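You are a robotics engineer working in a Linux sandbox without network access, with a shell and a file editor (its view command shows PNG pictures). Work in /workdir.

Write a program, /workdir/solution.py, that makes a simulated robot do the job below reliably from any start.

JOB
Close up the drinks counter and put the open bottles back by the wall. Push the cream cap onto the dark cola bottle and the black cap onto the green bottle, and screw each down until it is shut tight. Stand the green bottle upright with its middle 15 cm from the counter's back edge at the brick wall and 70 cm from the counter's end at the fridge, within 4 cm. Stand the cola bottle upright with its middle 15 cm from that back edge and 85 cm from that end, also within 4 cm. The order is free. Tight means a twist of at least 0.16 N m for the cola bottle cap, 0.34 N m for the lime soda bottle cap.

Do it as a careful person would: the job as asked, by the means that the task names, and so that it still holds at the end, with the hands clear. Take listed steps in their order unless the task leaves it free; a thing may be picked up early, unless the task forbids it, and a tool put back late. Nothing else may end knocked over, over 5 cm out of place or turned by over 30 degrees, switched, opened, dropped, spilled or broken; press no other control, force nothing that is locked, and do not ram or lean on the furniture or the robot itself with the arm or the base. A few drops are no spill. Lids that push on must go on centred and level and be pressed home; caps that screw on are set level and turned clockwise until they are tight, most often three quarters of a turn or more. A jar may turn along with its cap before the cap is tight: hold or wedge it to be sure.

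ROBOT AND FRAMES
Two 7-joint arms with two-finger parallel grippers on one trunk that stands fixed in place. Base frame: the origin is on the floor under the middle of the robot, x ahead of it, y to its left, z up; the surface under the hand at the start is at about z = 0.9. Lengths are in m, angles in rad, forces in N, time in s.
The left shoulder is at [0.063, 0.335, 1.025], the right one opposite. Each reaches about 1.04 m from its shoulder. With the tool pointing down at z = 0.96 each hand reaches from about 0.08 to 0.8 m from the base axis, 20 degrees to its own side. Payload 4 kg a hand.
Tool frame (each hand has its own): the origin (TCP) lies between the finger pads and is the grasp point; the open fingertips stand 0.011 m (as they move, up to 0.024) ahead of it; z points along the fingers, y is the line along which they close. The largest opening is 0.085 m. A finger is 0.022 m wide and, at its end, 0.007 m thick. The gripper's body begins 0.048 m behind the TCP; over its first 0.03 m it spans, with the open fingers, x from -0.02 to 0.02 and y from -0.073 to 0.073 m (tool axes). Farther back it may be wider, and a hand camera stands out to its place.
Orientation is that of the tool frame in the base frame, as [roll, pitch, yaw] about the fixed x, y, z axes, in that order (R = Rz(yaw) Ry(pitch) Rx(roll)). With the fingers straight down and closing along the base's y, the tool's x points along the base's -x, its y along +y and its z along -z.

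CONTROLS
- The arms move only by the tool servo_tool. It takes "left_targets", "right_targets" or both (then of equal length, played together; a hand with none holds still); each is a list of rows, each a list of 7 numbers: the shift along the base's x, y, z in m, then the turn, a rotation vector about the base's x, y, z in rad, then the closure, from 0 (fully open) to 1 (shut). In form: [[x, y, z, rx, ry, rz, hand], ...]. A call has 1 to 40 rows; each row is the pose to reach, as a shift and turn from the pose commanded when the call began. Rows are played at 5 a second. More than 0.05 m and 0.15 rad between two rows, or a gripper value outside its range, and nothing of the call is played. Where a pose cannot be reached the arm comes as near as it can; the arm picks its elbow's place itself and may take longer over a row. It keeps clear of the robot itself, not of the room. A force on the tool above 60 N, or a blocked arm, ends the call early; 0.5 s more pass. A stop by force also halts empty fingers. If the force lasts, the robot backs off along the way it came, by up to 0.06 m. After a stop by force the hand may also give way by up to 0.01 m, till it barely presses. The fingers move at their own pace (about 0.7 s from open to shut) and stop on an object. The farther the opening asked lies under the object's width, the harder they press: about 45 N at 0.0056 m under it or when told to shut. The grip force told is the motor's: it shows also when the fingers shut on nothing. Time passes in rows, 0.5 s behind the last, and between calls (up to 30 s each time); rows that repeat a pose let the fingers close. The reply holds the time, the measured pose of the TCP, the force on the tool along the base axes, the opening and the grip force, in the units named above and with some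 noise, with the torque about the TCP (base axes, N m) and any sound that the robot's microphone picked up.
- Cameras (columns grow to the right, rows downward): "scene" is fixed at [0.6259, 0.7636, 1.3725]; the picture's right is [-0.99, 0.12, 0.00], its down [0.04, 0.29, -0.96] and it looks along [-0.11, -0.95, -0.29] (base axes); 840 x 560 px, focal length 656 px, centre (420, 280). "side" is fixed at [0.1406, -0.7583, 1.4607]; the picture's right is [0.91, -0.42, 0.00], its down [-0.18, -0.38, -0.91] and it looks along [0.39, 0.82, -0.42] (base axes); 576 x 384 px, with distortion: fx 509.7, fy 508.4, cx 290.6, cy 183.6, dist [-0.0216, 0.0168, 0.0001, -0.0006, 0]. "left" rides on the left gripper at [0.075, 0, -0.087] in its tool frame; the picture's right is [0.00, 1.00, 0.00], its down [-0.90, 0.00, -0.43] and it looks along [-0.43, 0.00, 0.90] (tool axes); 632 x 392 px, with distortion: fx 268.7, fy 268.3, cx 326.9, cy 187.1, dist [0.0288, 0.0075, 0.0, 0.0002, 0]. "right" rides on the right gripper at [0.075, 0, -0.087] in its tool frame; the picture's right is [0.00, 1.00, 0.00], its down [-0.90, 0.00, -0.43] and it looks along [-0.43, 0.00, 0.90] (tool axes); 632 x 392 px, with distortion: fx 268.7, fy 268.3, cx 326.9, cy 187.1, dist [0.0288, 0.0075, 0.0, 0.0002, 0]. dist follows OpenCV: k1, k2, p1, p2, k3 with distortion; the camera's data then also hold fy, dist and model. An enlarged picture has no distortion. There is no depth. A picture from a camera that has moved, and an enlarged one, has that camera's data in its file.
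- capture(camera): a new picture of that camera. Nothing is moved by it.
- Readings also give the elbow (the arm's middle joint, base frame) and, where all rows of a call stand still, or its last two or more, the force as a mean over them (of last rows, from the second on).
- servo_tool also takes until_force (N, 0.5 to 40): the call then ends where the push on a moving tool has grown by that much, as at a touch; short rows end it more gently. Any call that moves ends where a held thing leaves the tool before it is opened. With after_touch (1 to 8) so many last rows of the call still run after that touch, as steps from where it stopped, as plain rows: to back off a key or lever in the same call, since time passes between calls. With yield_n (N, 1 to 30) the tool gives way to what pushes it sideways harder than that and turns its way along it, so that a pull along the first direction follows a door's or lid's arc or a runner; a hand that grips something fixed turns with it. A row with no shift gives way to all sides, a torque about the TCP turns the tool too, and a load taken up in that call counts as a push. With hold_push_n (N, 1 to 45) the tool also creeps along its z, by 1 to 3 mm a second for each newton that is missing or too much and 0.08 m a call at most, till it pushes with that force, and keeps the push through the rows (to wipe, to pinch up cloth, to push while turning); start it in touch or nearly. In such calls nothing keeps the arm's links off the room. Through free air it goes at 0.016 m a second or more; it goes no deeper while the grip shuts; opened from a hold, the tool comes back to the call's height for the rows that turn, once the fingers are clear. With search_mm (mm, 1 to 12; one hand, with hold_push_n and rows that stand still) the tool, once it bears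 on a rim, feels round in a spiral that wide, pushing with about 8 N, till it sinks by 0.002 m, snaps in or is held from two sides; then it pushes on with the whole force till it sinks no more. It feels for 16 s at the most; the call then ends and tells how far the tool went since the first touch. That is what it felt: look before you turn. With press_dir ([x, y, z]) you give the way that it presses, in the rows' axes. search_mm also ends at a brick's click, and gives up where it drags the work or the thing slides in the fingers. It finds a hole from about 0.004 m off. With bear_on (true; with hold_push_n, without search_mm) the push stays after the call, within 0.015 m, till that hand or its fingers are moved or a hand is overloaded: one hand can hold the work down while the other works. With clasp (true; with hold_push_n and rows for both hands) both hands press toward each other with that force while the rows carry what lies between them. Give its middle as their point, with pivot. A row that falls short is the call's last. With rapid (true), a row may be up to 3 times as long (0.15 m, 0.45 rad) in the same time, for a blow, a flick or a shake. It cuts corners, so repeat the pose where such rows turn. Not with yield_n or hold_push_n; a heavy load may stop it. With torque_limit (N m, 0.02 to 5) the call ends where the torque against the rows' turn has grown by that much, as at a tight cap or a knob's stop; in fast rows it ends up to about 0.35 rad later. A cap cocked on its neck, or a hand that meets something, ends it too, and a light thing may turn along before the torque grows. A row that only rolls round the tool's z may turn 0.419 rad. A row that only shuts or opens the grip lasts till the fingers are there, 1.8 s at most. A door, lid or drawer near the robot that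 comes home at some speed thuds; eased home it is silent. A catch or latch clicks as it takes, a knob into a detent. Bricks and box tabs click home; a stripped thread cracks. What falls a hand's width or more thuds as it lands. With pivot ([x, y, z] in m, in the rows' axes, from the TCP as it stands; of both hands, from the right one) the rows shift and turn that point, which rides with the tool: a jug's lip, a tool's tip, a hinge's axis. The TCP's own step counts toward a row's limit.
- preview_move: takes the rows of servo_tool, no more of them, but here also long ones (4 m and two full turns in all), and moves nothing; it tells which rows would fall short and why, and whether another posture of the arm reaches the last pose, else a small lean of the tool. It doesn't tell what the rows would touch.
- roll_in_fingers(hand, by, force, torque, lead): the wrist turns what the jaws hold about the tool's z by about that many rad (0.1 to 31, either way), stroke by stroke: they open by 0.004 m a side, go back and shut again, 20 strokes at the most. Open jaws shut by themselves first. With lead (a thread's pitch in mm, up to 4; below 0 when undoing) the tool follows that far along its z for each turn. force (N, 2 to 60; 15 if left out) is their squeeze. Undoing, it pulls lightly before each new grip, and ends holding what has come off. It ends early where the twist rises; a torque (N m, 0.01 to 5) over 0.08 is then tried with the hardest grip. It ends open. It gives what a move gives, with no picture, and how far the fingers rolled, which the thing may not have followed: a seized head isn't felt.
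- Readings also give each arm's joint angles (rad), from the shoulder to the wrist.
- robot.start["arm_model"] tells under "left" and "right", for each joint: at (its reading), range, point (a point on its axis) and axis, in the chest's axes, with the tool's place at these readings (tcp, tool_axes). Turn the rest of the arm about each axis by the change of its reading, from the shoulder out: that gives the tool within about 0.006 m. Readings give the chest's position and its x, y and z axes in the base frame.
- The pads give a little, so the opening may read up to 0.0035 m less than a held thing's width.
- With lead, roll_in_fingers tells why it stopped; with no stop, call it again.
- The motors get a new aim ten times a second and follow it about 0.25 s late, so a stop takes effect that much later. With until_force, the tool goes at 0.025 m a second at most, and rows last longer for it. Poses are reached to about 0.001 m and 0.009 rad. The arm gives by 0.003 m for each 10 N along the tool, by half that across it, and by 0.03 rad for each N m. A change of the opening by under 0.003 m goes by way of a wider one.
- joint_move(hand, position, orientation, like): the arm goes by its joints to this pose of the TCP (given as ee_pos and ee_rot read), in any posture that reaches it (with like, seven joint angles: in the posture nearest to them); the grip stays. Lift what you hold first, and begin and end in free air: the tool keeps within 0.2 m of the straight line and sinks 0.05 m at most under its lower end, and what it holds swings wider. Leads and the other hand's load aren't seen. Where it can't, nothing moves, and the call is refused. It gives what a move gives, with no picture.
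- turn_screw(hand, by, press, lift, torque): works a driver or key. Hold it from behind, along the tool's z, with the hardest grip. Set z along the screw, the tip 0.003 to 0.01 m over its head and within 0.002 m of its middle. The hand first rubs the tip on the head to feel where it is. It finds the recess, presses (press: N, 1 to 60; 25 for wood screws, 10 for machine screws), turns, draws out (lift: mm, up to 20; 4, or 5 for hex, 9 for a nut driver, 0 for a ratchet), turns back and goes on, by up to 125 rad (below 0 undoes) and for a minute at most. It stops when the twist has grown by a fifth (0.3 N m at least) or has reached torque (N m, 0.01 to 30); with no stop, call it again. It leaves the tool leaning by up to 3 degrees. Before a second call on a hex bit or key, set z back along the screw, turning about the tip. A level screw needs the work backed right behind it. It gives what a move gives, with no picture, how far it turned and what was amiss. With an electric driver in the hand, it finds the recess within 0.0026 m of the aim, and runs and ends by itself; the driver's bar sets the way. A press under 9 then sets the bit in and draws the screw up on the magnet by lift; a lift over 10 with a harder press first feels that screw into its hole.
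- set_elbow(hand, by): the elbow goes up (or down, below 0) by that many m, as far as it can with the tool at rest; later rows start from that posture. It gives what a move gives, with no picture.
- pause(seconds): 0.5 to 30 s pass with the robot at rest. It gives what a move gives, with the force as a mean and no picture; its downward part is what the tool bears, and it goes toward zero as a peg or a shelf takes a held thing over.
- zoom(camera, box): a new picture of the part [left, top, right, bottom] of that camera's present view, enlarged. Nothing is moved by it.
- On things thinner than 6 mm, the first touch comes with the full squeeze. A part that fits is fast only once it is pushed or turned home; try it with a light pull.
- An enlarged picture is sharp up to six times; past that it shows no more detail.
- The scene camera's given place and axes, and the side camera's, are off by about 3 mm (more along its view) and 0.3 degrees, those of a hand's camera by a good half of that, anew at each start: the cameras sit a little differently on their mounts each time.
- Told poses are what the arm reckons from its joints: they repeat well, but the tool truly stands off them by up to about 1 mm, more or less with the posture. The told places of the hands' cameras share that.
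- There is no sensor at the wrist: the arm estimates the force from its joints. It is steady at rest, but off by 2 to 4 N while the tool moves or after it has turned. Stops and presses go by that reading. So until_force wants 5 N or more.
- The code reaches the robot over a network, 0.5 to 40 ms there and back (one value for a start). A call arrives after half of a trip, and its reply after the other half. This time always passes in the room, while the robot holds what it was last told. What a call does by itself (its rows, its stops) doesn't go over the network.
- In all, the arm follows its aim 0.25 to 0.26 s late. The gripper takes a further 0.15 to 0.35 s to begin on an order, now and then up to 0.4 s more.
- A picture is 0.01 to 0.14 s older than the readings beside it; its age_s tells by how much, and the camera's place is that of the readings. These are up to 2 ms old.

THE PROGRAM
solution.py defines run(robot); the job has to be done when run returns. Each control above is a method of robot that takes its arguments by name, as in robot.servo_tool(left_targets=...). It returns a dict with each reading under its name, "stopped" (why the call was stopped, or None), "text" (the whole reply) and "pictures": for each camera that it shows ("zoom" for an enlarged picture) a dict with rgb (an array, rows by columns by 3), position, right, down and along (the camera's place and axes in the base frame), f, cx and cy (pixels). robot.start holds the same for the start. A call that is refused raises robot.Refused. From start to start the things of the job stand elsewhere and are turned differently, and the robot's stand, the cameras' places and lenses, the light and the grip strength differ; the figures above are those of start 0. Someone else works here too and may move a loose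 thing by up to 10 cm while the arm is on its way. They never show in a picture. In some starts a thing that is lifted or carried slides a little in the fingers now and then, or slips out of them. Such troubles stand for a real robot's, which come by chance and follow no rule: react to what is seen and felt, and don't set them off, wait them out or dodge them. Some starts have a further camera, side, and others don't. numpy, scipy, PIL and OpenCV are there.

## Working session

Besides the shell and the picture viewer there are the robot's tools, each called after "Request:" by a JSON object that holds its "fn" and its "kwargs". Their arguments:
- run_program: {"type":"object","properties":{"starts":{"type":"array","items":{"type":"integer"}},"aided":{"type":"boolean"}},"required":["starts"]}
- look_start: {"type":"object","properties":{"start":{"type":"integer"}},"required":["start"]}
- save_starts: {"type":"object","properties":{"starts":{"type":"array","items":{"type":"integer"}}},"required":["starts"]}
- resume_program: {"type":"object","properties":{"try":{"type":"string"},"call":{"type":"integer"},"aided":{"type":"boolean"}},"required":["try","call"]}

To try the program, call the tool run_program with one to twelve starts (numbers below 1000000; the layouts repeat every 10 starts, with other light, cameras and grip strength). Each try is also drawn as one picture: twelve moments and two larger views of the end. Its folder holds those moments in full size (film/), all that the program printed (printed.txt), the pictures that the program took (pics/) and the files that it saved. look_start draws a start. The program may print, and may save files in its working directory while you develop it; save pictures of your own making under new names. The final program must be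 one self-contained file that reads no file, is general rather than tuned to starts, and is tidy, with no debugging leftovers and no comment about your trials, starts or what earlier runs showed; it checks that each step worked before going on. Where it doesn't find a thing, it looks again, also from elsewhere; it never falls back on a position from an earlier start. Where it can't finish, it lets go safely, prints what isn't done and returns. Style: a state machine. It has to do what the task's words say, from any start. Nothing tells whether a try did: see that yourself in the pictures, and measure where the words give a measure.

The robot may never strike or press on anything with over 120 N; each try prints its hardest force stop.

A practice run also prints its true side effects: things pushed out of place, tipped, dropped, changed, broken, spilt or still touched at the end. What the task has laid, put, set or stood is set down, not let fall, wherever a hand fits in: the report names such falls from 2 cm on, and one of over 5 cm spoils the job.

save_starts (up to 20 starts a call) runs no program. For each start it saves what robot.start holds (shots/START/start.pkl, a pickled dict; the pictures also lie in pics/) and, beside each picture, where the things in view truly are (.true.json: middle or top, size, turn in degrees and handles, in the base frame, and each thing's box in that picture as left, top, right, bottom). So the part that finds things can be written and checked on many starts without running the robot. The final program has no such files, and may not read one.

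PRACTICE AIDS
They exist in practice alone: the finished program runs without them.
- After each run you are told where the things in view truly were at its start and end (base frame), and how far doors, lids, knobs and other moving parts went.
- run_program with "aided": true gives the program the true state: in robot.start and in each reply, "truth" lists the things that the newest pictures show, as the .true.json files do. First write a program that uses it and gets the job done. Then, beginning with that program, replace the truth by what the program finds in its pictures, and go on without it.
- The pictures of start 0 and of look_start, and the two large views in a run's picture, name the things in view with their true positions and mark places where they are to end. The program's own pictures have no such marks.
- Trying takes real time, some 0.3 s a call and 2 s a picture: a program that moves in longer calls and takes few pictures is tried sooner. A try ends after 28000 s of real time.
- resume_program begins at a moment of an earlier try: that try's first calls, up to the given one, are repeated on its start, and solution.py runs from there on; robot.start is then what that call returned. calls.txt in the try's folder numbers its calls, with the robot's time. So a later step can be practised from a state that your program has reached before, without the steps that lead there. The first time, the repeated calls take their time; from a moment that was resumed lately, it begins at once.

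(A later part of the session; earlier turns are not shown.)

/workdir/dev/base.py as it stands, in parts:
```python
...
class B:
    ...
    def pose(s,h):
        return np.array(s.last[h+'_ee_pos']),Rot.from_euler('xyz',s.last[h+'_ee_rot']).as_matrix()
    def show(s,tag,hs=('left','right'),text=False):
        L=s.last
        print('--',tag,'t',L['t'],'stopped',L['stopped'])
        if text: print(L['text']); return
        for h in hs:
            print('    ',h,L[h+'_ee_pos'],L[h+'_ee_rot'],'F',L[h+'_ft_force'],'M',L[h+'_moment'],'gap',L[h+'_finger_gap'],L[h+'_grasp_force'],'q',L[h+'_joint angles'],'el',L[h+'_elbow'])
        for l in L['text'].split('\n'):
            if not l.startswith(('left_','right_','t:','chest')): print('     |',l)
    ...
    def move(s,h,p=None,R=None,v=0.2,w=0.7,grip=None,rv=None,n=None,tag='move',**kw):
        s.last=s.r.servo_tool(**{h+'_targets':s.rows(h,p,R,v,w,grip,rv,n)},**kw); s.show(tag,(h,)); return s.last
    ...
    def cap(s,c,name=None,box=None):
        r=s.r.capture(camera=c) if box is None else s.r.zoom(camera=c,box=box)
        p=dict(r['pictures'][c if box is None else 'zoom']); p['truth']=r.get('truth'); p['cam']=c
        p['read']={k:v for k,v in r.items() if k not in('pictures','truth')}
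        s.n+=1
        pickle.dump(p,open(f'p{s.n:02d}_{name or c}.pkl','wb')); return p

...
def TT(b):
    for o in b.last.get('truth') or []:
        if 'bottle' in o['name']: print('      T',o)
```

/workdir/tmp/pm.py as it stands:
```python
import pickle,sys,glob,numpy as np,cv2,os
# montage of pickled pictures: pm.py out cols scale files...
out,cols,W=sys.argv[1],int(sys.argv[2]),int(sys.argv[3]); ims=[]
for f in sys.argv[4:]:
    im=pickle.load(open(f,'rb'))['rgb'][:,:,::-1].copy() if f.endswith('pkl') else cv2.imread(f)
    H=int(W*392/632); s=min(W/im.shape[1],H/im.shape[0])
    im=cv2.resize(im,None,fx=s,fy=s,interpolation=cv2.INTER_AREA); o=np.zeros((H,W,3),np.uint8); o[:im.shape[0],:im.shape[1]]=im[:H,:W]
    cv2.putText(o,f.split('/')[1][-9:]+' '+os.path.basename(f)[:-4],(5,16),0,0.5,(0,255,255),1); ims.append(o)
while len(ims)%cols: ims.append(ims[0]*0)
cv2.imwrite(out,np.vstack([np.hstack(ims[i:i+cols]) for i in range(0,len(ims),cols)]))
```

Request:
{"fn": "run_program", "kwargs": {"starts": [0], "aided": true}}

```text
start 0: the program ran to its end; ended at 28 s after 31 calls; force stops 0; side effects: lime soda bottle is still touched; lime soda bottle/cap is still touched; picture: runs/007_start0/film.png
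truly, at the start (base frame, m): cola bottle middle [0.54, 0.111, 0.987], turned 59.0 degrees; lime soda bottle middle [0.599, -0.095, 0.998], turned 37.0 degrees; counter top [0.61, 0.137, 0.9], turned -90.0 degrees; cola bottle cap middle [0.41, 0.09, 0.907], turned -90.0 degrees; lime soda bottle cap middle [0.41, -0.27, 0.907], turned -90.0 degrees; stirrer tub lid middle [0.579, -0.311, 0.904], turned -90.0 degrees
truly, at the end (base frame, m): cola bottle middle [0.54, 0.111, 0.987], turned 59.0 degrees; lime soda bottle middle [0.599, -0.096, 0.998], turned 37.0 degrees; counter top [0.61, 0.137, 0.9], turned -90.0 degrees; lime soda bottle cap middle [0.599, -0.096, 1.111], turned -90.0 degrees; stirrer tub lid middle [0.579, -0.311, 0.904], turned -90.0 degrees; cola bottle cap middle [0.41, 0.09, 0.907], turned -90.0 degrees; coffee stirrer middle [0.741, -0.362, 0.959], turned 52.0 degrees; coffee stirrer middle [0.74, -0.365, 0.959], turned 58.0 degrees; coffee stirrer middle [0.728, -0.372, 0.958], turned 84.0 degrees; coffee stirrer middle [0.746, -0.367, 0.957], turned 58.0 degrees; coffee stirrer middle [0.742, -0.37, 0.956], turned 45.0 degrees; coffee stirrer middle [0.736, -0.373, 0.956], turned 93.0 degrees; coffee stirrer middle [0.718, -0.383, 0.958], turned 105.0 degrees; coffee stirrer middle [0.757, -0.365, 0.958], turned 28.0 degrees; coffee stirrer middle [0.725, -0.382, 0.956], turned 110.0 degrees; coffee stirrer middle [0.731, -0.382, 0.955], turned 113.0 degrees
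d)
     | right joints allow a turn about the tool's z of: [5.236, -1.047]
      T {'name': 'cola bottle', 'centre': [0.54, 0.111, 0.987], 'size': [0.058, 0.058, 0.175], 'yaw': 59.0, 'tilt': 0, 'foot_top_z': [0.9, 1.075]}
      T {'name': 'lime soda bottle', 'centre': [0.599, -0.096, 0.998], 'size': [0.053, 0.053, 0.196], 'yaw': 37.0, 'tilt': 0, 'foot_top_z': [0.9, 1.096]}
      T {'name': 'lime soda bottle cap', 'centre': [0.613, -0.137, 1.131], 'size': [0.032, 0.032, 0.015], 'yaw': -90.0, 'tilt': 1, 'foot_top_z': [1.123, 1.139]}
      T {'name': 'cola bottle cap', 'centre': [0.41, 0.09, 0.907], 'size': [0.032, 0.032, 0.015], 'yaw': -90.0, 'tilt': 0, 'foot_top_z': [0.9, 0.915]}
-- go t 26.6 stopped None
     right [0.5989, -0.0967, 1.1498] [3.135, 0.002, 2.4] F [-1.0, 0.3, -0.4] M [-0.04, -0.37, 0.07] gap 0.0311 45.0 q [0.403, 0.819, -0.01, 0.264, 0.007, 2.051, 1.993] el [0.345, -0.2141, 1.3121]
     | right joints allow a turn about the tool's z of: [5.061, -1.047]
      T {'name': 'cola bottle', 'centre': [0.54, 0.111, 0.987], 'size': [0.058, 0.058, 0.175], 'yaw': 59.0, 'tilt': 0, 'foot_top_z': [0.9, 1.075]}
      T {'name': 'lime soda bottle', 'centre': [0.599, -0.096, 0.998], 'size': [0.053, 0.053, 0.196], 'yaw': 37.0, 'tilt': 0, 'foot_top_z': [0.9, 1.096]}
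      T {'name': 'lime soda bottle cap', 'centre': [0.599, -0.097, 1.132], 'size': [0.032, 0.032, 0.015], 'yaw': -90.0, 'tilt': 0, 'foot_top_z': [1.125, 1.14]}
      T {'name': 'cola bottle cap', 'centre': [0.41, 0.09, 0.907], 'size': [0.032, 0.032, 0.015], 'yaw': -90.0, 'tilt': 0, 'foot_top_z': [0.9, 0.915]}
-- go t 27.5 stopped None
     right [0.5992, -0.0954, 1.129] [-3.138, 0.0, 2.401] F [-0.4, 0.2, -0.5] M [0.04, -0.49, -0.05] gap 0.0311 45.0 q [0.405, 0.784, -0.014, 0.412, 0.012, 1.95, 1.99] el [0.3349, -0.2182, 1.323]
     | right joints allow a turn about the tool's z of: [5.236, -1.047]
      T {'name': 'cola bottle', 'centre': [0.54, 0.111, 0.987], 'size': [0.058, 0.058, 0.175], 'yaw': 59.0, 'tilt': 0, 'foot_top_z': [0.9, 1.075]}
      T {'name': 'lime soda bottle', 'centre': [0.599, -0.096, 0.998], 'size': [0.053, 0.053, 0.196], 'yaw': 37.0, 'tilt': 0, 'foot_top_z': [0.9, 1.096]}
      T {'name': 'lime soda bottle cap', 'centre': [0.599, -0.096, 1.112], 'size': [0.032, 0.032, 0.015], 'yaw': -90.0, 'tilt': 0, 'foot_top_z': [1.104, 1.119]}
      T {'name': 'cola bottle cap', 'centre': [0.41, 0.09, 0.907], 'size': [0.032, 0.032, 0.015], 'yaw': -90.0, 'tilt': 0, 'foot_top_z': [0.9, 0.915]}
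```

```bash
cd /workdir; cat > tmp/pr.sh <<'E'
grep -v "joints allow" $1/printed.txt | sed "s/ el \[.*//; s/'size'[^]]*\], //; s/'name': //; s/'centre': //" | cut -c1-${2:-250}
E
sh tmp/pr.sh runs/007_start0 | grep -v "'cola"; python3 tmp/pm.py tmp/a.png 3 632 runs/007_start0/p*.pkl
```

```text
like [ 2.47917483e-02  1.01914408e-01  0.00000000e+00  1.25762758e+00
 -2.67582888e-05  1.78212504e+00  2.37517496e+00]
-- jm t 2.5 stopped None
     right [0.4105, -0.3203, 1.1998] [3.141, 0.0, 2.4] F [-0.8, 2.9, -0.9] M [-0.37, -0.19, 0.0] gap 0.0851 0.1 q [0.042, 0.103, 0.023, 1.257, -0.002, 1.784, 2.379]
like [ 0.75557216  0.12707894  0.          2.15623909 -0.27232441 -0.60859753
  0.2064832 ]
-- jm t 10.2 stopped None
     left [0.5245, -0.0438, 1.2001] [-3.13, -1.445, -0.615] F [-4.3, -0.9, 2.6] M [0.09, 0.67, 0.42] gap 0.0851 0.0 q [0.688, 0.126, -0.072, 2.152, -0.279, -0.599, 0.223]
-- go t 11.5 stopped None
     left [0.5244, -0.0447, 1.07] [3.127, -1.456, -0.581] F [-2.8, -2.7, 1.1] M [-0.05, 0.52, 0.66] gap 0.0851 0.1 q [0.733, 0.461, -0.037, 2.34, -0.19, -1.124, 0.079]
-- go t 12.7 stopped None
     left [0.5506, -0.0612, 0.9793] [3.124, -1.454, -0.587] F [-2.2, 1.1, 1.2] M [-0.06, 0.58, 0.08] gap 0.0851 0.0 q [0.716, 0.766, -0.028, 2.279, -0.134, -1.361, 0.03]
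      T {'lime soda bottle', [0.599, -0.095, 0.998], 'yaw': 37.0, 'tilt': 0, 'foot_top_z': [0.9, 1.096]}
      T {'lime soda bottle cap', [0.41, -0.27, 0.907], 'yaw': -90.0, 'tilt': 0, 'foot_top_z': [0.9, 0.915]}
-- go t 14.1 stopped None
     left [0.5985, -0.0951, 0.9807] [-3.091, -1.452, -0.646] F [-3.4, -1.1, 3.2] M [-0.02, 0.64, 0.32] gap 0.0851 0.0 q [0.71, 0.791, -0.017, 2.089, -0.14, -1.194, 0.056]
-- close t 16.1 stopped None
     left [0.5985, -0.095, 0.9811] [-3.127, -1.445, -0.609] F [-3.0, -0.2, 2.1] M [0.05, 0.7, 0.25] gap 0.0512 44.5 q [0.709, 0.784, -0.021, 2.089, -0.14, -1.182, 0.052]
      T {'lime soda bottle', [0.599, -0.096, 0.998], 'yaw': 37.0, 'tilt': 0, 'foot_top_z': [0.9, 1.096]}
      T {'lime soda bottle cap', [0.41, -0.27, 0.907], 'yaw': -90.0, 'tilt': 0, 'foot_top_z': [0.9, 0.915]}
-- go t 17.5 stopped None
     right [0.4097, -0.2698, 1.0497] [-3.138, 0.0, 2.401] F [0.9, 0.3, -0.5] M [0.0, -0.08, 0.05] gap 0.0851 0.1 q [0.122, 0.127, -0.054, 1.712, 0.01, 1.307, 2.224]
-- go t 18.7 stopped None
     right [0.4096, -0.2702, 0.9602] [3.138, 0.0, 2.402] F [-0.5, -0.5, -0.5] M [0.1, -0.22, -0.03] gap 0.0591 0.1 q [0.112, 0.211, -0.061, 1.918, 0.012, 1.009, 2.224]
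      T {'lime soda bottle', [0.599, -0.096, 0.998], 'yaw': 37.0, 'tilt': 0, 'foot_top_z': [0.9, 1.096]}
      T {'lime soda bottle cap', [0.41, -0.27, 0.907], 'yaw': -90.0, 'tilt': 0, 'foot_top_z': [0.9, 0.915]}
-- go t 20.1 stopped None
     right [0.41, -0.2698, 0.9251] [3.138, 0.0, 2.393] F [-0.6, 1.0, 0.0] M [-0.22, -0.45, 0.09] gap 0.0591 0.1 q [0.112, 0.264, -0.063, 1.983, 0.017, 0.892, 2.21]
-- close t 21.4 stopped None
     right [0.4099, -0.2699, 0.9253] [3.136, 0.0, 2.393] F [-0.9, 1.3, -0.5] M [-0.29, -0.46, 0.12] gap 0.0311 45.1 q [0.112, 0.264, -0.063, 1.984, 0.017, 0.892, 2.21]
      T {'lime soda bottle', [0.599, -0.096, 0.998], 'yaw': 37.0, 'tilt': 0, 'foot_top_z': [0.9, 1.096]}
      T {'lime soda bottle cap', [0.41, -0.27, 0.908], 'yaw': -90.0, 'tilt': 0, 'foot_top_z': [0.9, 0.915]}
-- go t 23.2 stopped None
     right [0.4102, -0.2693, 1.1502] [3.141, 0.002, 2.401] F [0.2, 1.2, -1.3] M [-0.25, -0.22, -0.05] gap 0.0311 44.7 q [0.101, 0.101, -0.077, 1.419, 0.009, 1.621, 2.224]
      T {'lime soda bottle', [0.599, -0.096, 0.998], 'yaw': 37.0, 'tilt': 0, 'foot_top_z': [0.9, 1.096]}
      T {'lime soda bottle cap', [0.41, -0.27, 1.133], 'yaw': -90.0, 'tilt': 0, 'foot_top_z': [1.125, 1.14]}
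-- go t 25.5 stopped None
     right [0.6125, -0.1367, 1.1485] [-3.136, 0.0, 2.401] F [-1.6, 0.4, -0.6] M [-0.04, -0.51, 0.02] gap 0.0311 44.8 q [0.323, 0.829, -0.093, 0.251, 0.079, 2.066, 2.053]
     | right hand out of reach, approached as far as the arm can: row 7 (row 7: joint 6 at its end (1 is at the shoulder); short by 0.02 m and 0.0 rad)
      T {'lime soda bottle', [0.599, -0.096, 0.998], 'yaw': 37.0, 'tilt': 0, 'foot_top_z': [0.9, 1.096]}
      T {'lime soda bottle cap', [0.613, -0.137, 1.131], 'yaw': -90.0, 'tilt': 1, 'foot_top_z': [1.123, 1.139]}
-- go t 26.6 stopped None
     right [0.5989, -0.0967, 1.1498] [3.135, 0.002, 2.4] F [-1.0, 0.3, -0.4] M [-0.04, -0.37, 0.07] gap 0.0311 45.0 q [0.403, 0.819, -0.01, 0.264, 0.007, 2.051, 1.993]
      T {'lime soda bottle', [0.599, -0.096, 0.998], 'yaw': 37.0, 'tilt': 0, 'foot_top_z': [0.9, 1.096]}
      T {'lime soda bottle cap', [0.599, -0.097, 1.132], 'yaw': -90.0, 'tilt': 0, 'foot_top_z': [1.125, 1.14]}
-- go t 27.5 stopped None
     right [0.5992, -0.0954, 1.129] [-3.138, 0.0, 2.401] F [-0.4, 0.2, -0.5] M [0.04, -0.49, -0.05] gap 0.0311 45.0 q [0.405, 0.784, -0.014, 0.412, 0.012, 1.95, 1.99]
      T {'lime soda bottle', [0.599, -0.096, 0.998], 'yaw': 37.0, 'tilt': 0, 'foot_top_z': [0.9, 1.096]}
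      T {'lime soda bottle cap', [0.599, -0.096, 1.112], 'yaw': -90.0, 'tilt': 0, 'foot_top_z': [1.104, 1.119]}
```

View /workdir/tmp/a.png

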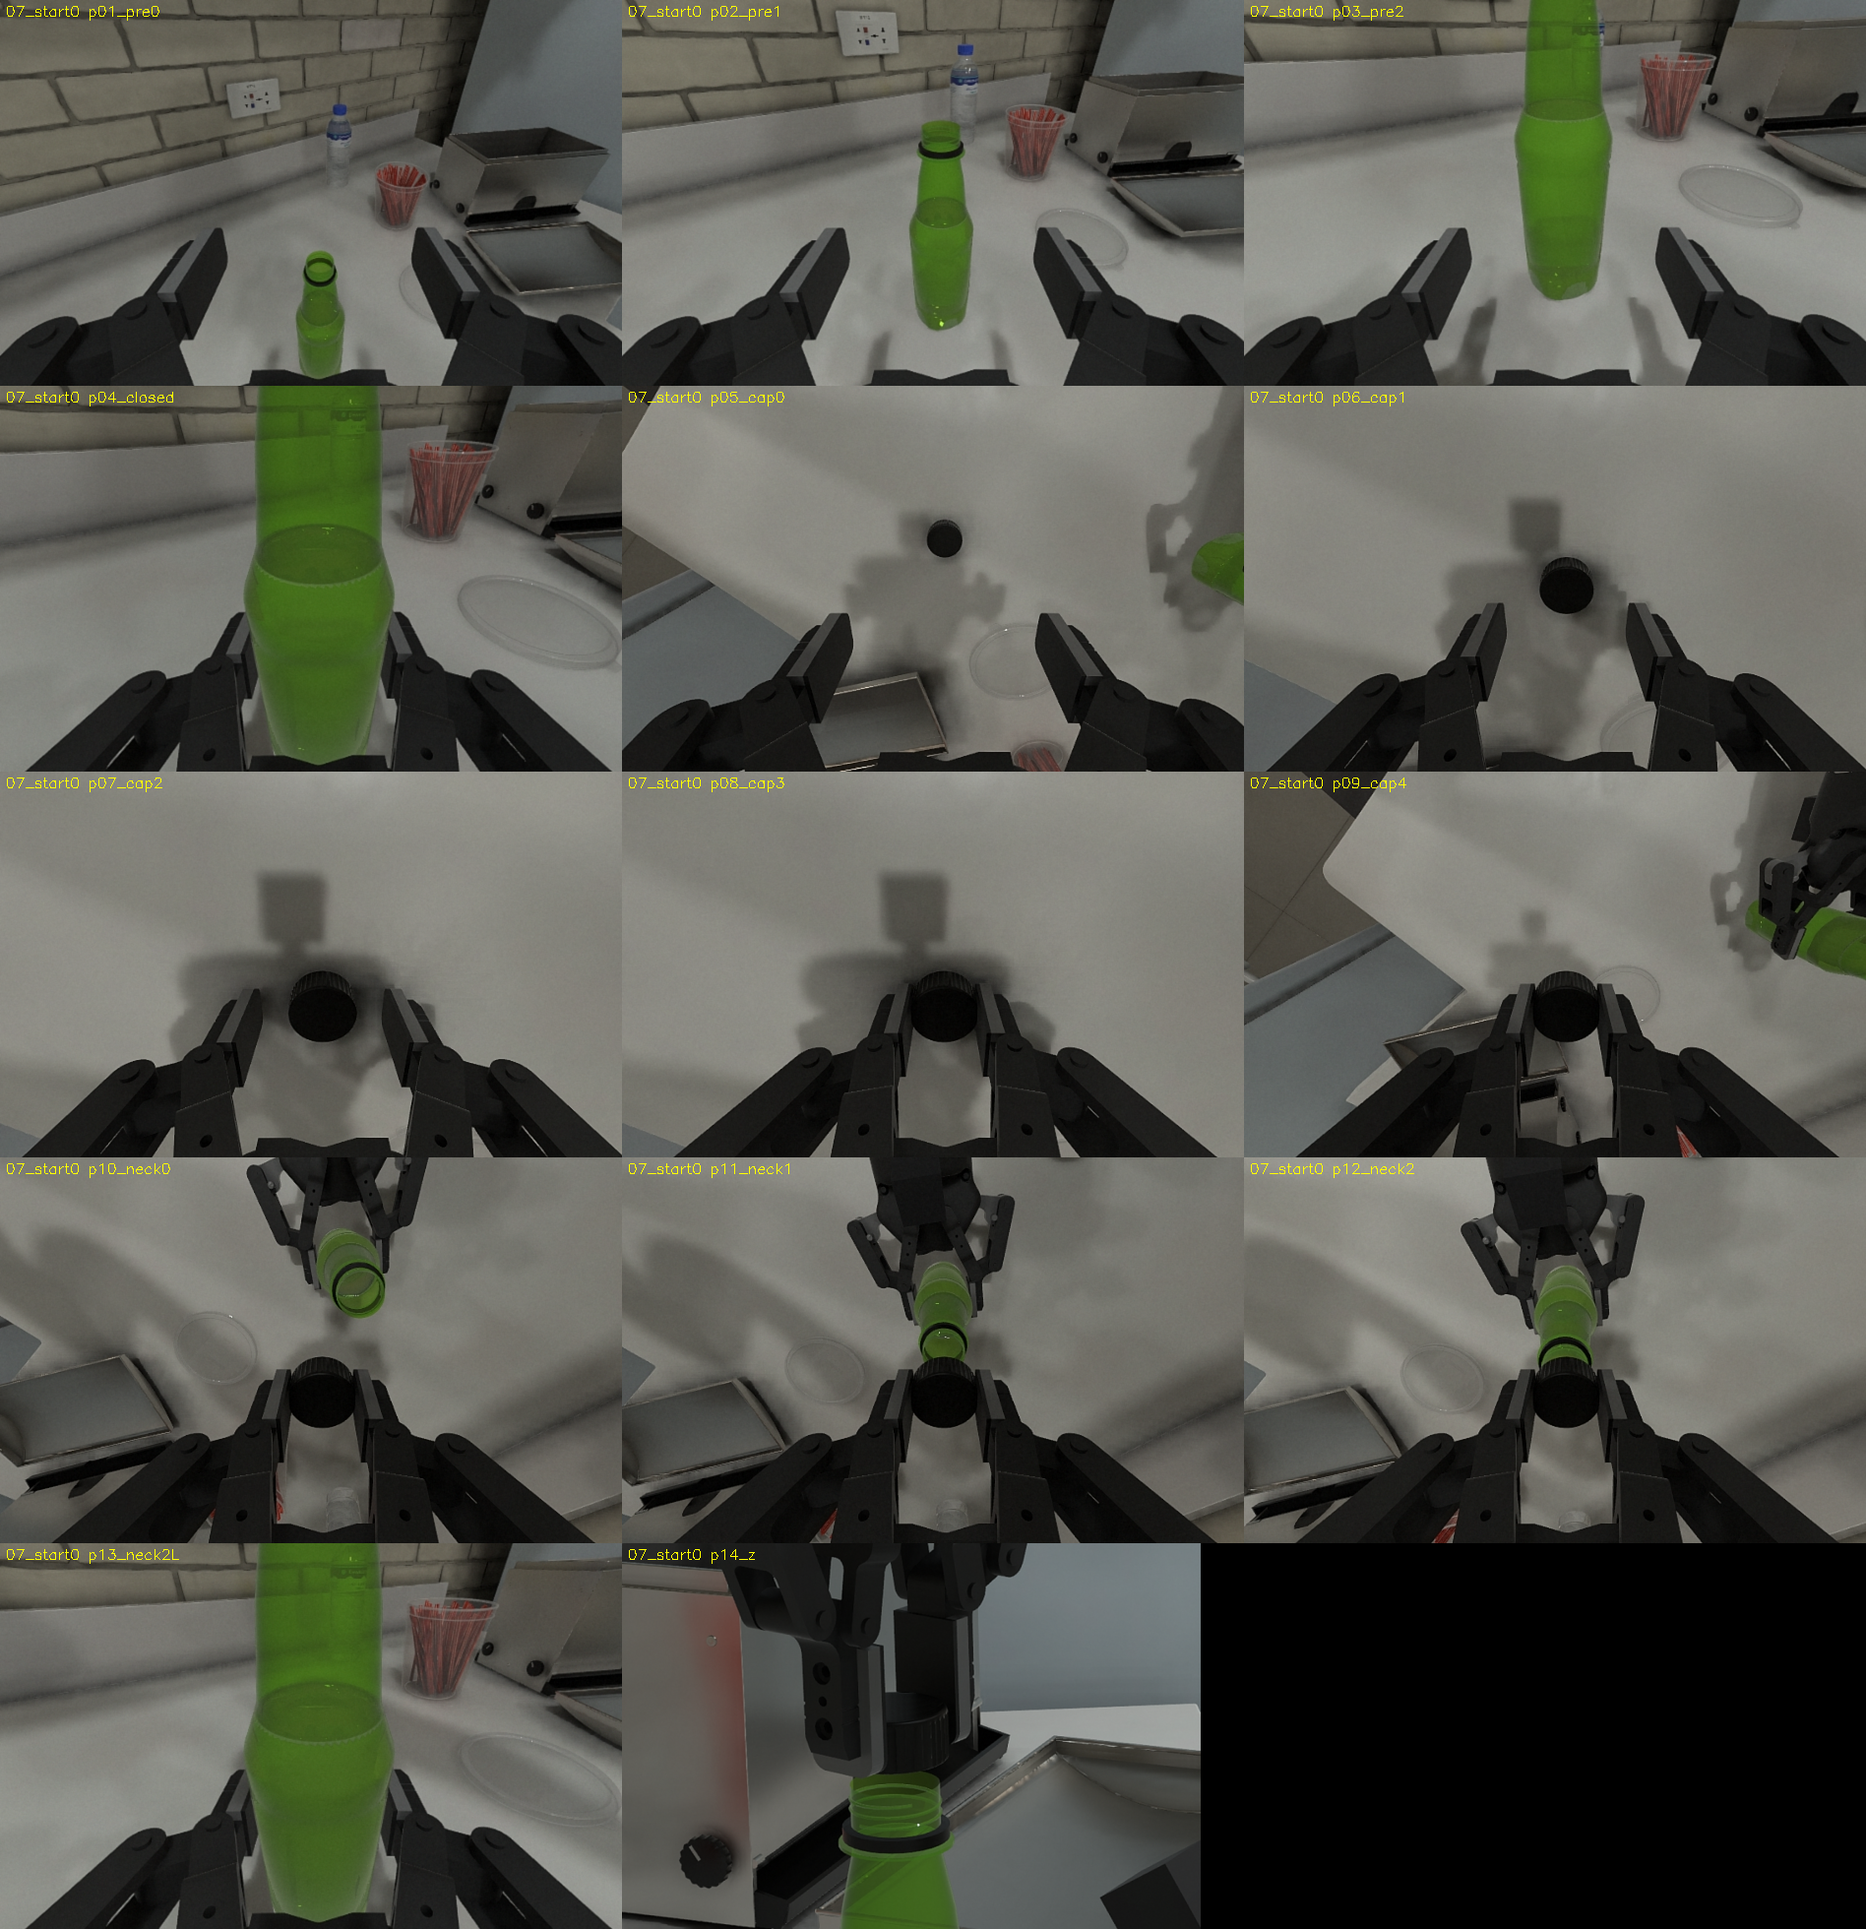

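```bash
cd /workdir; cat > dev/e5.py <<'E'
def run(robot):
    b=B(robot); H=np.pi/2
    p,R=b.pose('right')
    for k in range(1,22):
        b.move('right',p-[0,0,0.005+0.001*k],R,tag='down'); TT(b)
        if abs(b.last['right_ft_force'][2])>12: break
    b.cap('scene','z',[320,240,420,320]); b.cap('right')
    for k in range(14):
        b.move('right',rv=[0,0,-0.3],n=3,hold_push_n=8,tag='turn'); TT(b)
        if abs(b.last['right_moment'][2])>0.6: break
    b.cap('scene','z',[320,240,420,320]); b.cap('right')
    b.last=robot.roll_in_fingers(hand='right',by=12,force=30,torque=0.5,lead=3); b.show('roll'); TT(b)
    b.cap('scene','z',[320,240,420,320]); b.cap('right')
E
cat dev/base.py dev/kin.py dev/e5.py > solution.py
```

```text
(no output)
```

Request:
{"fn": "resume_program", "kwargs": {"try": "007_start0", "call": 31, "aided": true}}

```text
start 0: the program ran to its end; ended at 79 s after 36 calls; force stops 0; side effects: lime soda bottle is still touched; picture: runs/008_start0/film.png
truly, at the start (base frame, m): cola bottle middle [0.54, 0.111, 0.987], turned 59.0 degrees; lime soda bottle middle [0.599, -0.095, 0.998], turned 37.0 degrees; counter top [0.61, 0.137, 0.9], turned -90.0 degrees; cola bottle cap middle [0.41, 0.09, 0.907], turned -90.0 degrees; lime soda bottle cap middle [0.41, -0.27, 0.907], turned -90.0 degrees; stirrer tub lid middle [0.579, -0.311, 0.904], turned -90.0 degrees
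truly, at the end (base frame, m): cola bottle middle [0.54, 0.111, 0.987], turned 59.0 degrees; lime soda bottle middle [0.599, -0.096, 0.998], turned 38.0 degrees; counter top [0.61, 0.137, 0.9], turned -90.0 degrees; lime soda bottle cap middle [0.599, -0.096, 1.092], turned -11.0 degrees; stirrer tub lid middle [0.579, -0.311, 0.904], turned -90.0 degrees; cola bottle cap middle [0.41, 0.09, 0.907], turned -90.0 degrees; coffee stirrer middle [0.741, -0.362, 0.959], turned 52.0 degrees; coffee stirrer middle [0.74, -0.365, 0.959], turned 58.0 degrees; coffee stirrer middle [0.728, -0.372, 0.958], turned 84.0 degrees; coffee stirrer middle [0.746, -0.367, 0.957], turned 58.0 degrees; coffee stirrer middle [0.742, -0.37, 0.956], turned 45.0 degrees; coffee stirrer middle [0.736, -0.373, 0.956], turned 93.0 degrees; coffee stirrer middle [0.718, -0.383, 0.958], turned 105.0 degrees; coffee stirrer middle [0.757, -0.365, 0.958], turned 28.0 degrees; coffee stirrer middle [0.725, -0.382, 0.956], turned 110.0 degrees; coffee stirrer middle [0.731, -0.382, 0.955], turned 113.0 degrees
 'size': [0.053, 0.053, 0.196], 'yaw': 37.0, 'tilt': 0, 'foot_top_z': [0.9, 1.096]}
      T {'name': 'lime soda bottle cap', 'centre': [0.599, -0.096, 1.093], 'size': [0.032, 0.032, 0.015], 'yaw': 45.0, 'tilt': 0, 'foot_top_z': [1.085, 1.1]}
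      T {'name': 'cola bottle cap', 'centre': [0.41, 0.09, 0.907], 'size': [0.032, 0.032, 0.015], 'yaw': -90.0, 'tilt': 0, 'foot_top_z': [0.9, 0.915]}
-- turn t 55.1 stopped None
     right [0.5989, -0.0958, 1.106] [-3.131, -0.002, -1.801] F [-3.1, 0.2, 9.0] M [0.04, -0.02, 0.02] gap 0.0311 44.7 q [0.593, 0.752, 0.616, 0.607, -0.417, 1.848, -2.042] el [0.304, -0.1731, 1.3291]
     | right joints allow a turn about the tool's z of: [1.047, -5.411]
      T {'name': 'cola bottle', 'centre': [0.54, 0.111, 0.987], 'size': [0.058, 0.058, 0.175], 'yaw': 59.0, 'tilt': 0, 'foot_top_z': [0.9, 1.075]}
      T {'name': 'lime soda bottle', 'centre': [0.599, -0.096, 0.998], 'size': [0.053, 0.053, 0.196], 'yaw': 37.0, 'tilt': 0, 'foot_top_z': [0.9, 1.096]}
      T {'name': 'lime soda bottle cap', 'centre': [0.599, -0.096, 1.092], 'size': [0.032, 0.032, 0.015], 'yaw': 28.0, 'tilt': 0, 'foot_top_z': [1.085, 1.1]}
      T {'name': 'cola bottle cap', 'centre': [0.41, 0.09, 0.907], 'size': [0.032, 0.032, 0.015], 'yaw': -90.0, 'tilt': 0, 'foot_top_z': [0.9, 0.915]}
-- roll t 78.8 stopped the twist at the wrist rose to the torque asked for
     left [0.5984, -0.0949, 0.9811] [-3.121, -1.445, -0.618] F [-1.9, 0.0, 2.1] M [0.01, 0.6, 0.27] gap 0.0512 44.0 q [0.709, 0.785, -0.021, 2.089, -0.14, -1.183, 0.054] el [0.289, 0.1411, 1.3229]
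     right [0.5992, -0.0958, 1.1081] [3.126, -0.008, 0.67] F [-2.5, 0.2, -1.4] M [-0.17, -0.76, -0.18] gap 0.0459 0.1 q [0.461, 0.724, 0.154, 0.595, -0.093, 1.813, 0.302] el [0.313, -0.2101, 1.3391]
     | fingers rolled: 0.384
     | strokes: 2
     | stopped: the twist at the wrist rose to the torque asked for
      T {'name': 'cola bottle', 'centre': [0.54, 0.111, 0.987], 'size': [0.058, 0.058, 0.175], 'yaw': 59.0, 'tilt': 0, 'foot_top_z': [0.9, 1.075]}
      T {'name': 'lime soda bottle', 'centre': [0.599, -0.096, 0.998], 'size': [0.053, 0.053, 0.196], 'yaw': 38.0, 'tilt': 0, 'foot_top_z': [0.9, 1.096]}
      T {'name': 'lime soda bottle cap', 'centre': [0.599, -0.096, 1.092], 'size': [0.032, 0.032, 0.015], 'yaw': -11.0, 'tilt': 0, 'foot_top_z': [1.085, 1.1]}
      T {'name': 'cola bottle cap', 'centre': [0.41, 0.09, 0.907], 'size': [0.032, 0.032, 0.015], 'yaw': -90.0, 'tilt': 0, 'foot_top_z': [0.9, 0.915]}
```

```bash
cd /workdir; D=$(ls -d runs/* | tail -1); sh tmp/pr.sh $D | grep -v "'cola" | grep -v "soda bottle'" | sed 's/ q \[.*//'; python3 tmp/pm.py tmp/a.png 2 632 $D/p*.pkl
```

```text
-- down t 28.4 stopped None
     right [0.599, -0.0963, 1.1224] [-3.138, -0.002, 2.4] F [0.3, 1.7, 0.3] M [-0.19, -0.27, -0.02] gap 0.0311 44.8
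      T {'lime soda bottle cap', [0.599, -0.096, 1.105], 'yaw': -90.0, 'tilt': 1, 'foot_top_z': [1.097, 1.113]}
-- down t 29.1 stopped None
     right [0.6, -0.095, 1.1212] [-3.137, -0.002, 2.4] F [0.3, 1.5, 0.3] M [-0.25, -0.16, 0.09] gap 0.0311 44.9
      T {'lime soda bottle cap', [0.6, -0.095, 1.104], 'yaw': -90.0, 'tilt': 1, 'foot_top_z': [1.096, 1.111]}
-- down t 29.8 stopped None
     right [0.5988, -0.0958, 1.1217] [-3.138, 0.0, 2.4] F [-0.2, 1.5, -0.4] M [-0.15, -0.24, -0.05] gap 0.0311 44.4
      T {'lime soda bottle cap', [0.599, -0.096, 1.104], 'yaw': -90.0, 'tilt': 0, 'foot_top_z': [1.097, 1.112]}
-- down t 30.6 stopped None
     right [0.5989, -0.0959, 1.1194] [-3.137, -0.002, 2.4] F [0.2, 0.7, 1.1] M [-0.07, -0.11, -0.01] gap 0.0311 44.7
      T {'lime soda bottle cap', [0.599, -0.096, 1.102], 'yaw': -90.0, 'tilt': 1, 'foot_top_z': [1.094, 1.11]}
-- down t 31.3 stopped None
     right [0.5998, -0.095, 1.1184] [-3.137, -0.002, 2.4] F [-0.2, 0.4, 0.4] M [0.03, -0.13, -0.07] gap 0.0311 45.1
      T {'lime soda bottle cap', [0.6, -0.095, 1.101], 'yaw': -90.0, 'tilt': 1, 'foot_top_z': [1.093, 1.109]}
-- down t 32.0 stopped None
     right [0.5998, -0.0951, 1.1188] [-3.137, -0.002, 2.4] F [0.0, 1.0, 0.2] M [-0.03, -0.12, -0.1] gap 0.0311 44.7
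      T {'lime soda bottle cap', [0.6, -0.095, 1.101], 'yaw': -90.0, 'tilt': 1, 'foot_top_z': [1.094, 1.109]}
-- down t 32.7 stopped None
     right [0.5988, -0.0957, 1.1166] [-3.138, -0.002, 2.4] F [0.7, 0.7, 0.0] M [-0.17, 0.0, -0.06] gap 0.0311 44.9
      T {'lime soda bottle cap', [0.599, -0.096, 1.099], 'yaw': -90.0, 'tilt': 1, 'foot_top_z': [1.091, 1.107]}
-- down t 33.5 stopped None
     right [0.5989, -0.0958, 1.1155] [-3.137, -0.002, 2.4] F [-0.7, 0.6, 0.0] M [-0.14, -0.25, -0.09] gap 0.0311 45.0
      T {'lime soda bottle cap', [0.599, -0.096, 1.098], 'yaw': -90.0, 'tilt': 1, 'foot_top_z': [1.09, 1.106]}
-- down t 34.2 stopped None
     right [0.5998, -0.0959, 1.1149] [-3.137, -0.002, 2.4] F [-1.5, -0.2, -0.4] M [-0.1, -0.4, -0.09] gap 0.0311 44.5
      T {'lime soda bottle cap', [0.6, -0.096, 1.097], 'yaw': -90.0, 'tilt': 1, 'foot_top_z': [1.089, 1.105]}
-- down t 34.9 stopped None
     right [0.5994, -0.095, 1.1128] [-3.138, -0.002, 2.4] F [0.3, 0.9, -2.8] M [-0.32, -0.31, 0.14] gap 0.0311 45.0
      T {'lime soda bottle cap', [0.599, -0.095, 1.095], 'yaw': -90.0, 'tilt': 0, 'foot_top_z': [1.087, 1.103]}
-- down t 36.4 stopped None
     right [0.5993, -0.095, 1.1128] [-3.136, -0.002, 2.402] F [-0.4, 0.1, -0.6] M [0.04, -0.14, -0.08] gap 0.0311 44.5
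      T {'lime soda bottle cap', [0.599, -0.095, 1.095], 'yaw': -90.0, 'tilt': 1, 'foot_top_z': [1.087, 1.103]}
-- down t 37.1 stopped None
     right [0.5991, -0.0961, 1.1127] [-3.138, -0.002, 2.4] F [-0.4, 2.0, 0.4] M [-0.08, -0.22, 0.02] gap 0.0311 45.3
      T {'lime soda bottle cap', [0.599, -0.096, 1.095], 'yaw': -90.0, 'tilt': 0, 'foot_top_z': [1.087, 1.103]}
-- down t 37.8 stopped None
     right [0.5991, -0.0956, 1.1126] [-3.14, 0.0, 2.4] F [-0.2, 0.0, 3.5] M [0.06, -0.13, 0.09] gap 0.0311 44.9
      T {'lime soda bottle cap', [0.599, -0.096, 1.095], 'yaw': -90.0, 'tilt': 0, 'foot_top_z': [1.087, 1.103]}
-- down t 38.6 stopped None
     right [0.5992, -0.0959, 1.1126] [3.14, -0.003, 2.4] F [-0.8, 1.3, 7.3] M [-0.2, -0.17, 0.05] gap 0.0311 44.4
      T {'lime soda bottle cap', [0.599, -0.096, 1.095], 'yaw': -90.0, 'tilt': 0, 'foot_top_z': [1.087, 1.103]}
-- down t 39.3 stopped None
     right [0.5992, -0.0956, 1.1126] [3.14, -0.002, 2.398] F [-0.8, 0.2, 12.1] M [-0.19, -0.17, 0.04] gap 0.0311 45.1
      T {'lime soda bottle cap', [0.599, -0.096, 1.095], 'yaw': -90.0, 'tilt': 0, 'foot_top_z': [1.087, 1.103]}
-- turn t 40.5 stopped None
     right [0.5997, -0.0953, 1.1086] [-3.133, -0.004, 2.099] F [-2.5, 1.4, 2.5] M [-0.34, -0.68, -0.04] gap 0.0311 44.6
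      T {'lime soda bottle cap', [0.6, -0.096, 1.095], 'yaw': -108.0, 'tilt': 0, 'foot_top_z': [1.087, 1.103]}
-- turn t 41.6 stopped None
     right [0.5995, -0.0952, 1.1084] [-3.134, -0.002, 1.8] F [-2.9, -0.4, 6.7] M [-0.13, -0.55, 0.0] gap 0.0311 45.2
      T {'lime soda bottle cap', [0.599, -0.096, 1.095], 'yaw': -126.0, 'tilt': 0, 'foot_top_z': [1.087, 1.102]}
-- turn t 42.8 stopped None
     right [0.5996, -0.0954, 1.1082] [-3.135, -0.005, 1.497] F [-3.1, -0.1, 7.0] M [-0.29, -0.77, -0.1] gap 0.0311 44.9
      T {'lime soda bottle cap', [0.599, -0.096, 1.095], 'yaw': -143.0, 'tilt': 0, 'foot_top_z': [1.087, 1.102]}
-- turn t 43.9 stopped None
     right [0.5993, -0.0954, 1.1078] [-3.135, -0.004, 1.201] F [-2.6, 0.0, 7.5] M [-0.5, -0.78, 0.02] gap 0.0311 44.7
      T {'lime soda bottle cap', [0.599, -0.096, 1.094], 'yaw': -160.0, 'tilt': 0, 'foot_top_z': [1.087, 1.102]}
-- turn t 45.0 stopped None
     right [0.5993, -0.0956, 1.1076] [-3.135, -0.003, 0.897] F [-3.6, -0.7, 7.9] M [-0.39, -0.74, -0.2] gap 0.0311 44.9
      T {'lime soda bottle cap', [0.599, -0.096, 1.094], 'yaw': -177.0, 'tilt': 0, 'foot_top_z': [1.087, 1.102]}
-- turn t 46.1 stopped None
     right [0.5989, -0.0958, 1.1074] [-3.133, -0.009, 0.599] F [-2.5, -0.2, 8.6] M [-0.6, -0.6, -0.14] gap 0.0311 44.9
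      T {'lime soda bottle cap', [0.599, -0.096, 1.094], 'yaw': 166.0, 'tilt': 1, 'foot_top_z': [1.086, 1.102]}
-- turn t 47.2 stopped None
     right [0.599, -0.0961, 1.1072] [-3.131, -0.011, 0.298] F [-2.6, -1.3, 7.9] M [-0.47, -0.76, -0.14] gap 0.0311 44.5
      T {'lime soda bottle cap', [0.599, -0.096, 1.094], 'yaw': 148.0, 'tilt': 1, 'foot_top_z': [1.086, 1.101]}
-- turn t 48.4 stopped None
     right [0.5988, -0.0961, 1.107] [-3.133, -0.01, -0.002] F [-2.0, -0.9, 6.2] M [-0.28, -0.58, -0.16] gap 0.0311 44.4
      T {'lime soda bottle cap', [0.599, -0.096, 1.094], 'yaw': 131.0, 'tilt': 1, 'foot_top_z': [1.086, 1.101]}
-- turn t 49.5 stopped None
     right [0.5988, -0.0963, 1.1068] [-3.129, -0.007, -0.302] F [-2.3, -0.6, 8.5] M [-0.42, -0.65, -0.25] gap 0.0311 45.3
      T {'lime soda bottle cap', [0.599, -0.096, 1.093], 'yaw': 114.0, 'tilt': 1, 'foot_top_z': [1.086, 1.101]}
-- turn t 50.6 stopped None
     right [0.5988, -0.096, 1.1067] [-3.128, -0.007, -0.602] F [-3.3, -1.2, 7.3] M [-0.42, -0.52, -0.06] gap 0.0311 45.2
      T {'lime soda bottle cap', [0.599, -0.096, 1.093], 'yaw': 97.0, 'tilt': 1, 'foot_top_z': [1.085, 1.101]}
-- turn t 51.8 stopped None
     right [0.5988, -0.0959, 1.1065] [-3.131, -0.005, -0.901] F [-3.1, 0.0, 7.0] M [-0.33, -0.45, -0.02] gap 0.0311 45.0
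      T {'lime soda bottle cap', [0.599, -0.096, 1.093], 'yaw': 80.0, 'tilt': 0, 'foot_top_z': [1.085, 1.101]}
-- turn t 52.9 stopped None
     right [0.5988, -0.0958, 1.1063] [-3.131, -0.003, -1.203] F [-3.3, 0.1, 6.8] M [-0.17, -0.5, -0.19] gap 0.0311 44.7
      T {'lime soda bottle cap', [0.599, -0.096, 1.093], 'yaw': 62.0, 'tilt': 0, 'foot_top_z': [1.085, 1.1]}
-- turn t 54.0 stopped None
     right [0.5988, -0.096, 1.1062] [-3.129, -0.002, -1.501] F [-2.8, -1.0, 7.5] M [-0.1, -0.42, -0.02] gap 0.0311 44.4
      T {'lime soda bottle cap', [0.599, -0.096, 1.093], 'yaw': 45.0, 'tilt': 0, 'foot_top_z': [1.085, 1.1]}
-- turn t 55.1 stopped None
     right [0.5989, -0.0958, 1.106] [-3.131, -0.002, -1.801] F [-3.1, 0.2, 9.0] M [0.04, -0.02, 0.02] gap 0.0311 44.7
      T {'lime soda bottle cap', [0.599, -0.096, 1.092], 'yaw': 28.0, 'tilt': 0, 'foot_top_z': [1.085, 1.1]}
-- roll t 78.8 stopped the twist at the wrist rose to the torque asked for
     left [0.5984, -0.0949, 0.9811] [-3.121, -1.445, -0.618] F [-1.9, 0.0, 2.1] M [0.01, 0.6, 0.27] gap 0.0512 44.0
     right [0.5992, -0.0958, 1.1081] [3.126, -0.008, 0.67] F [-2.5, 0.2, -1.4] M [-0.17, -0.76, -0.18] gap 0.0459 0.1
     | fingers rolled: 0.384
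     | strokes: 2
     | stopped: the twist at the wrist rose to the torque asked for
      T {'lime soda bottle cap', [0.599, -0.096, 1.092], 'yaw': -11.0, 'tilt': 0, 'foot_top_z': [1.085, 1.1]}
```

View /workdir/tmp/a.png

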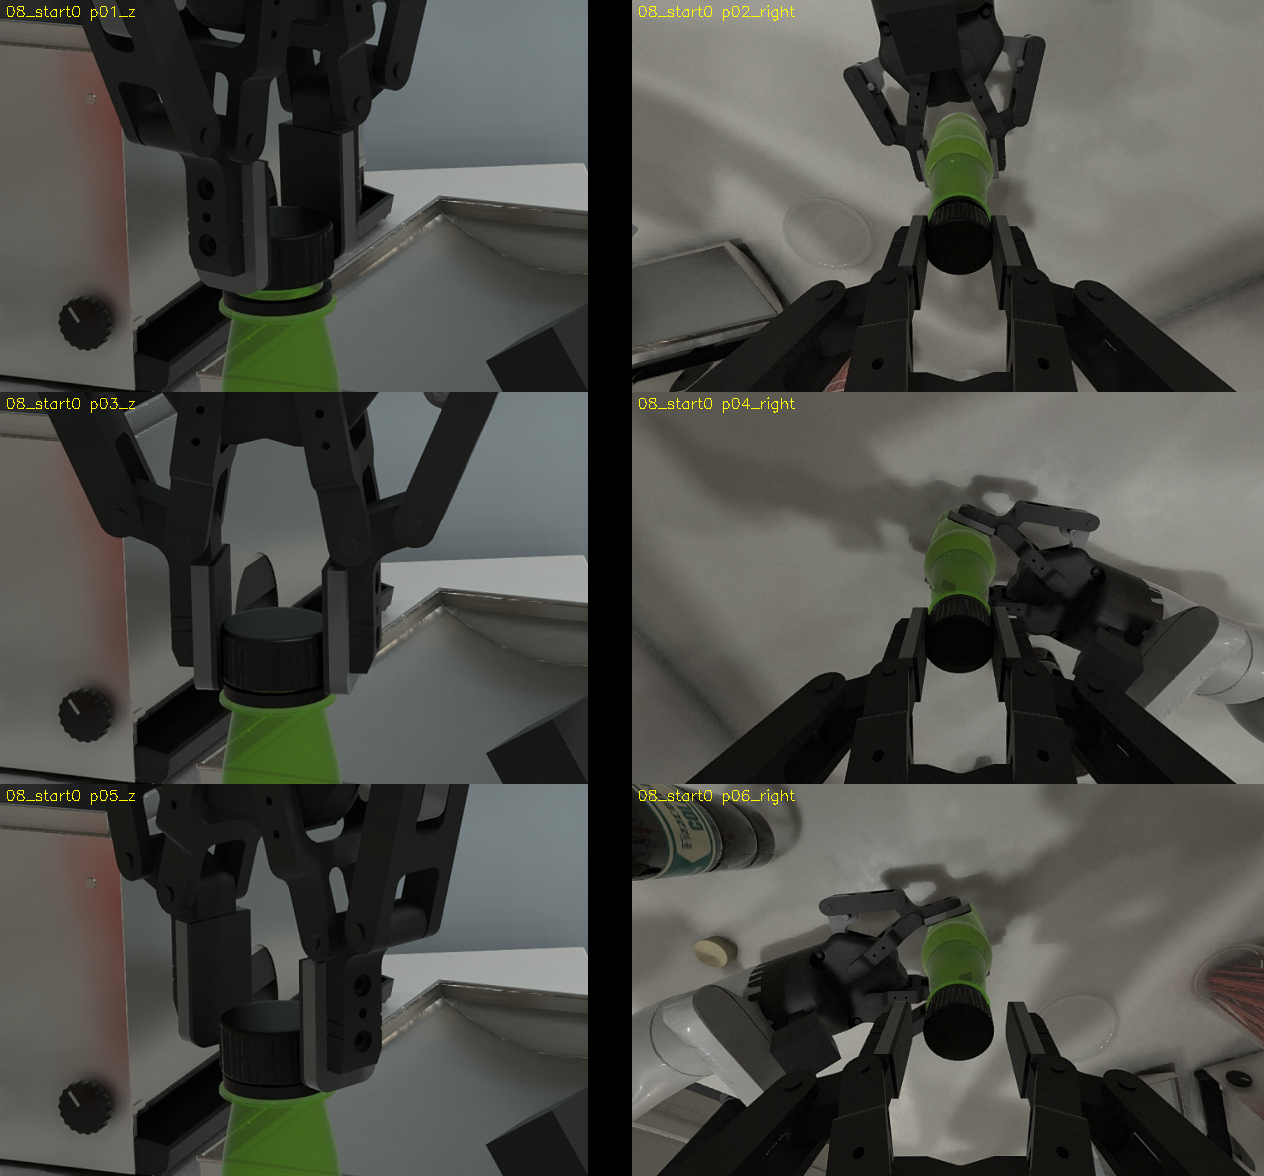

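```bash
cd /workdir; tail -8 runs/008_start0/calls.txt; cat > dev/e6.py <<'E'
def run(robot):
    b=B(robot); H=np.pi/2
    for k in range(30):
        b.last=robot.servo_tool(right_targets=[[0,0,0,0,0,-0.06,1.0]]*10); b.show('turn'); TT(b)
E
cat dev/base.py dev/kin.py dev/e6.py > solution.py
```

```text
60 52.9 s servo_tool
61 54.0 s servo_tool
62 55.1 s servo_tool
63 55.2 s zoom
64 55.2 s capture
65 78.8 s roll_in_fingers
66 78.8 s zoom
67 78.9 s capture
```

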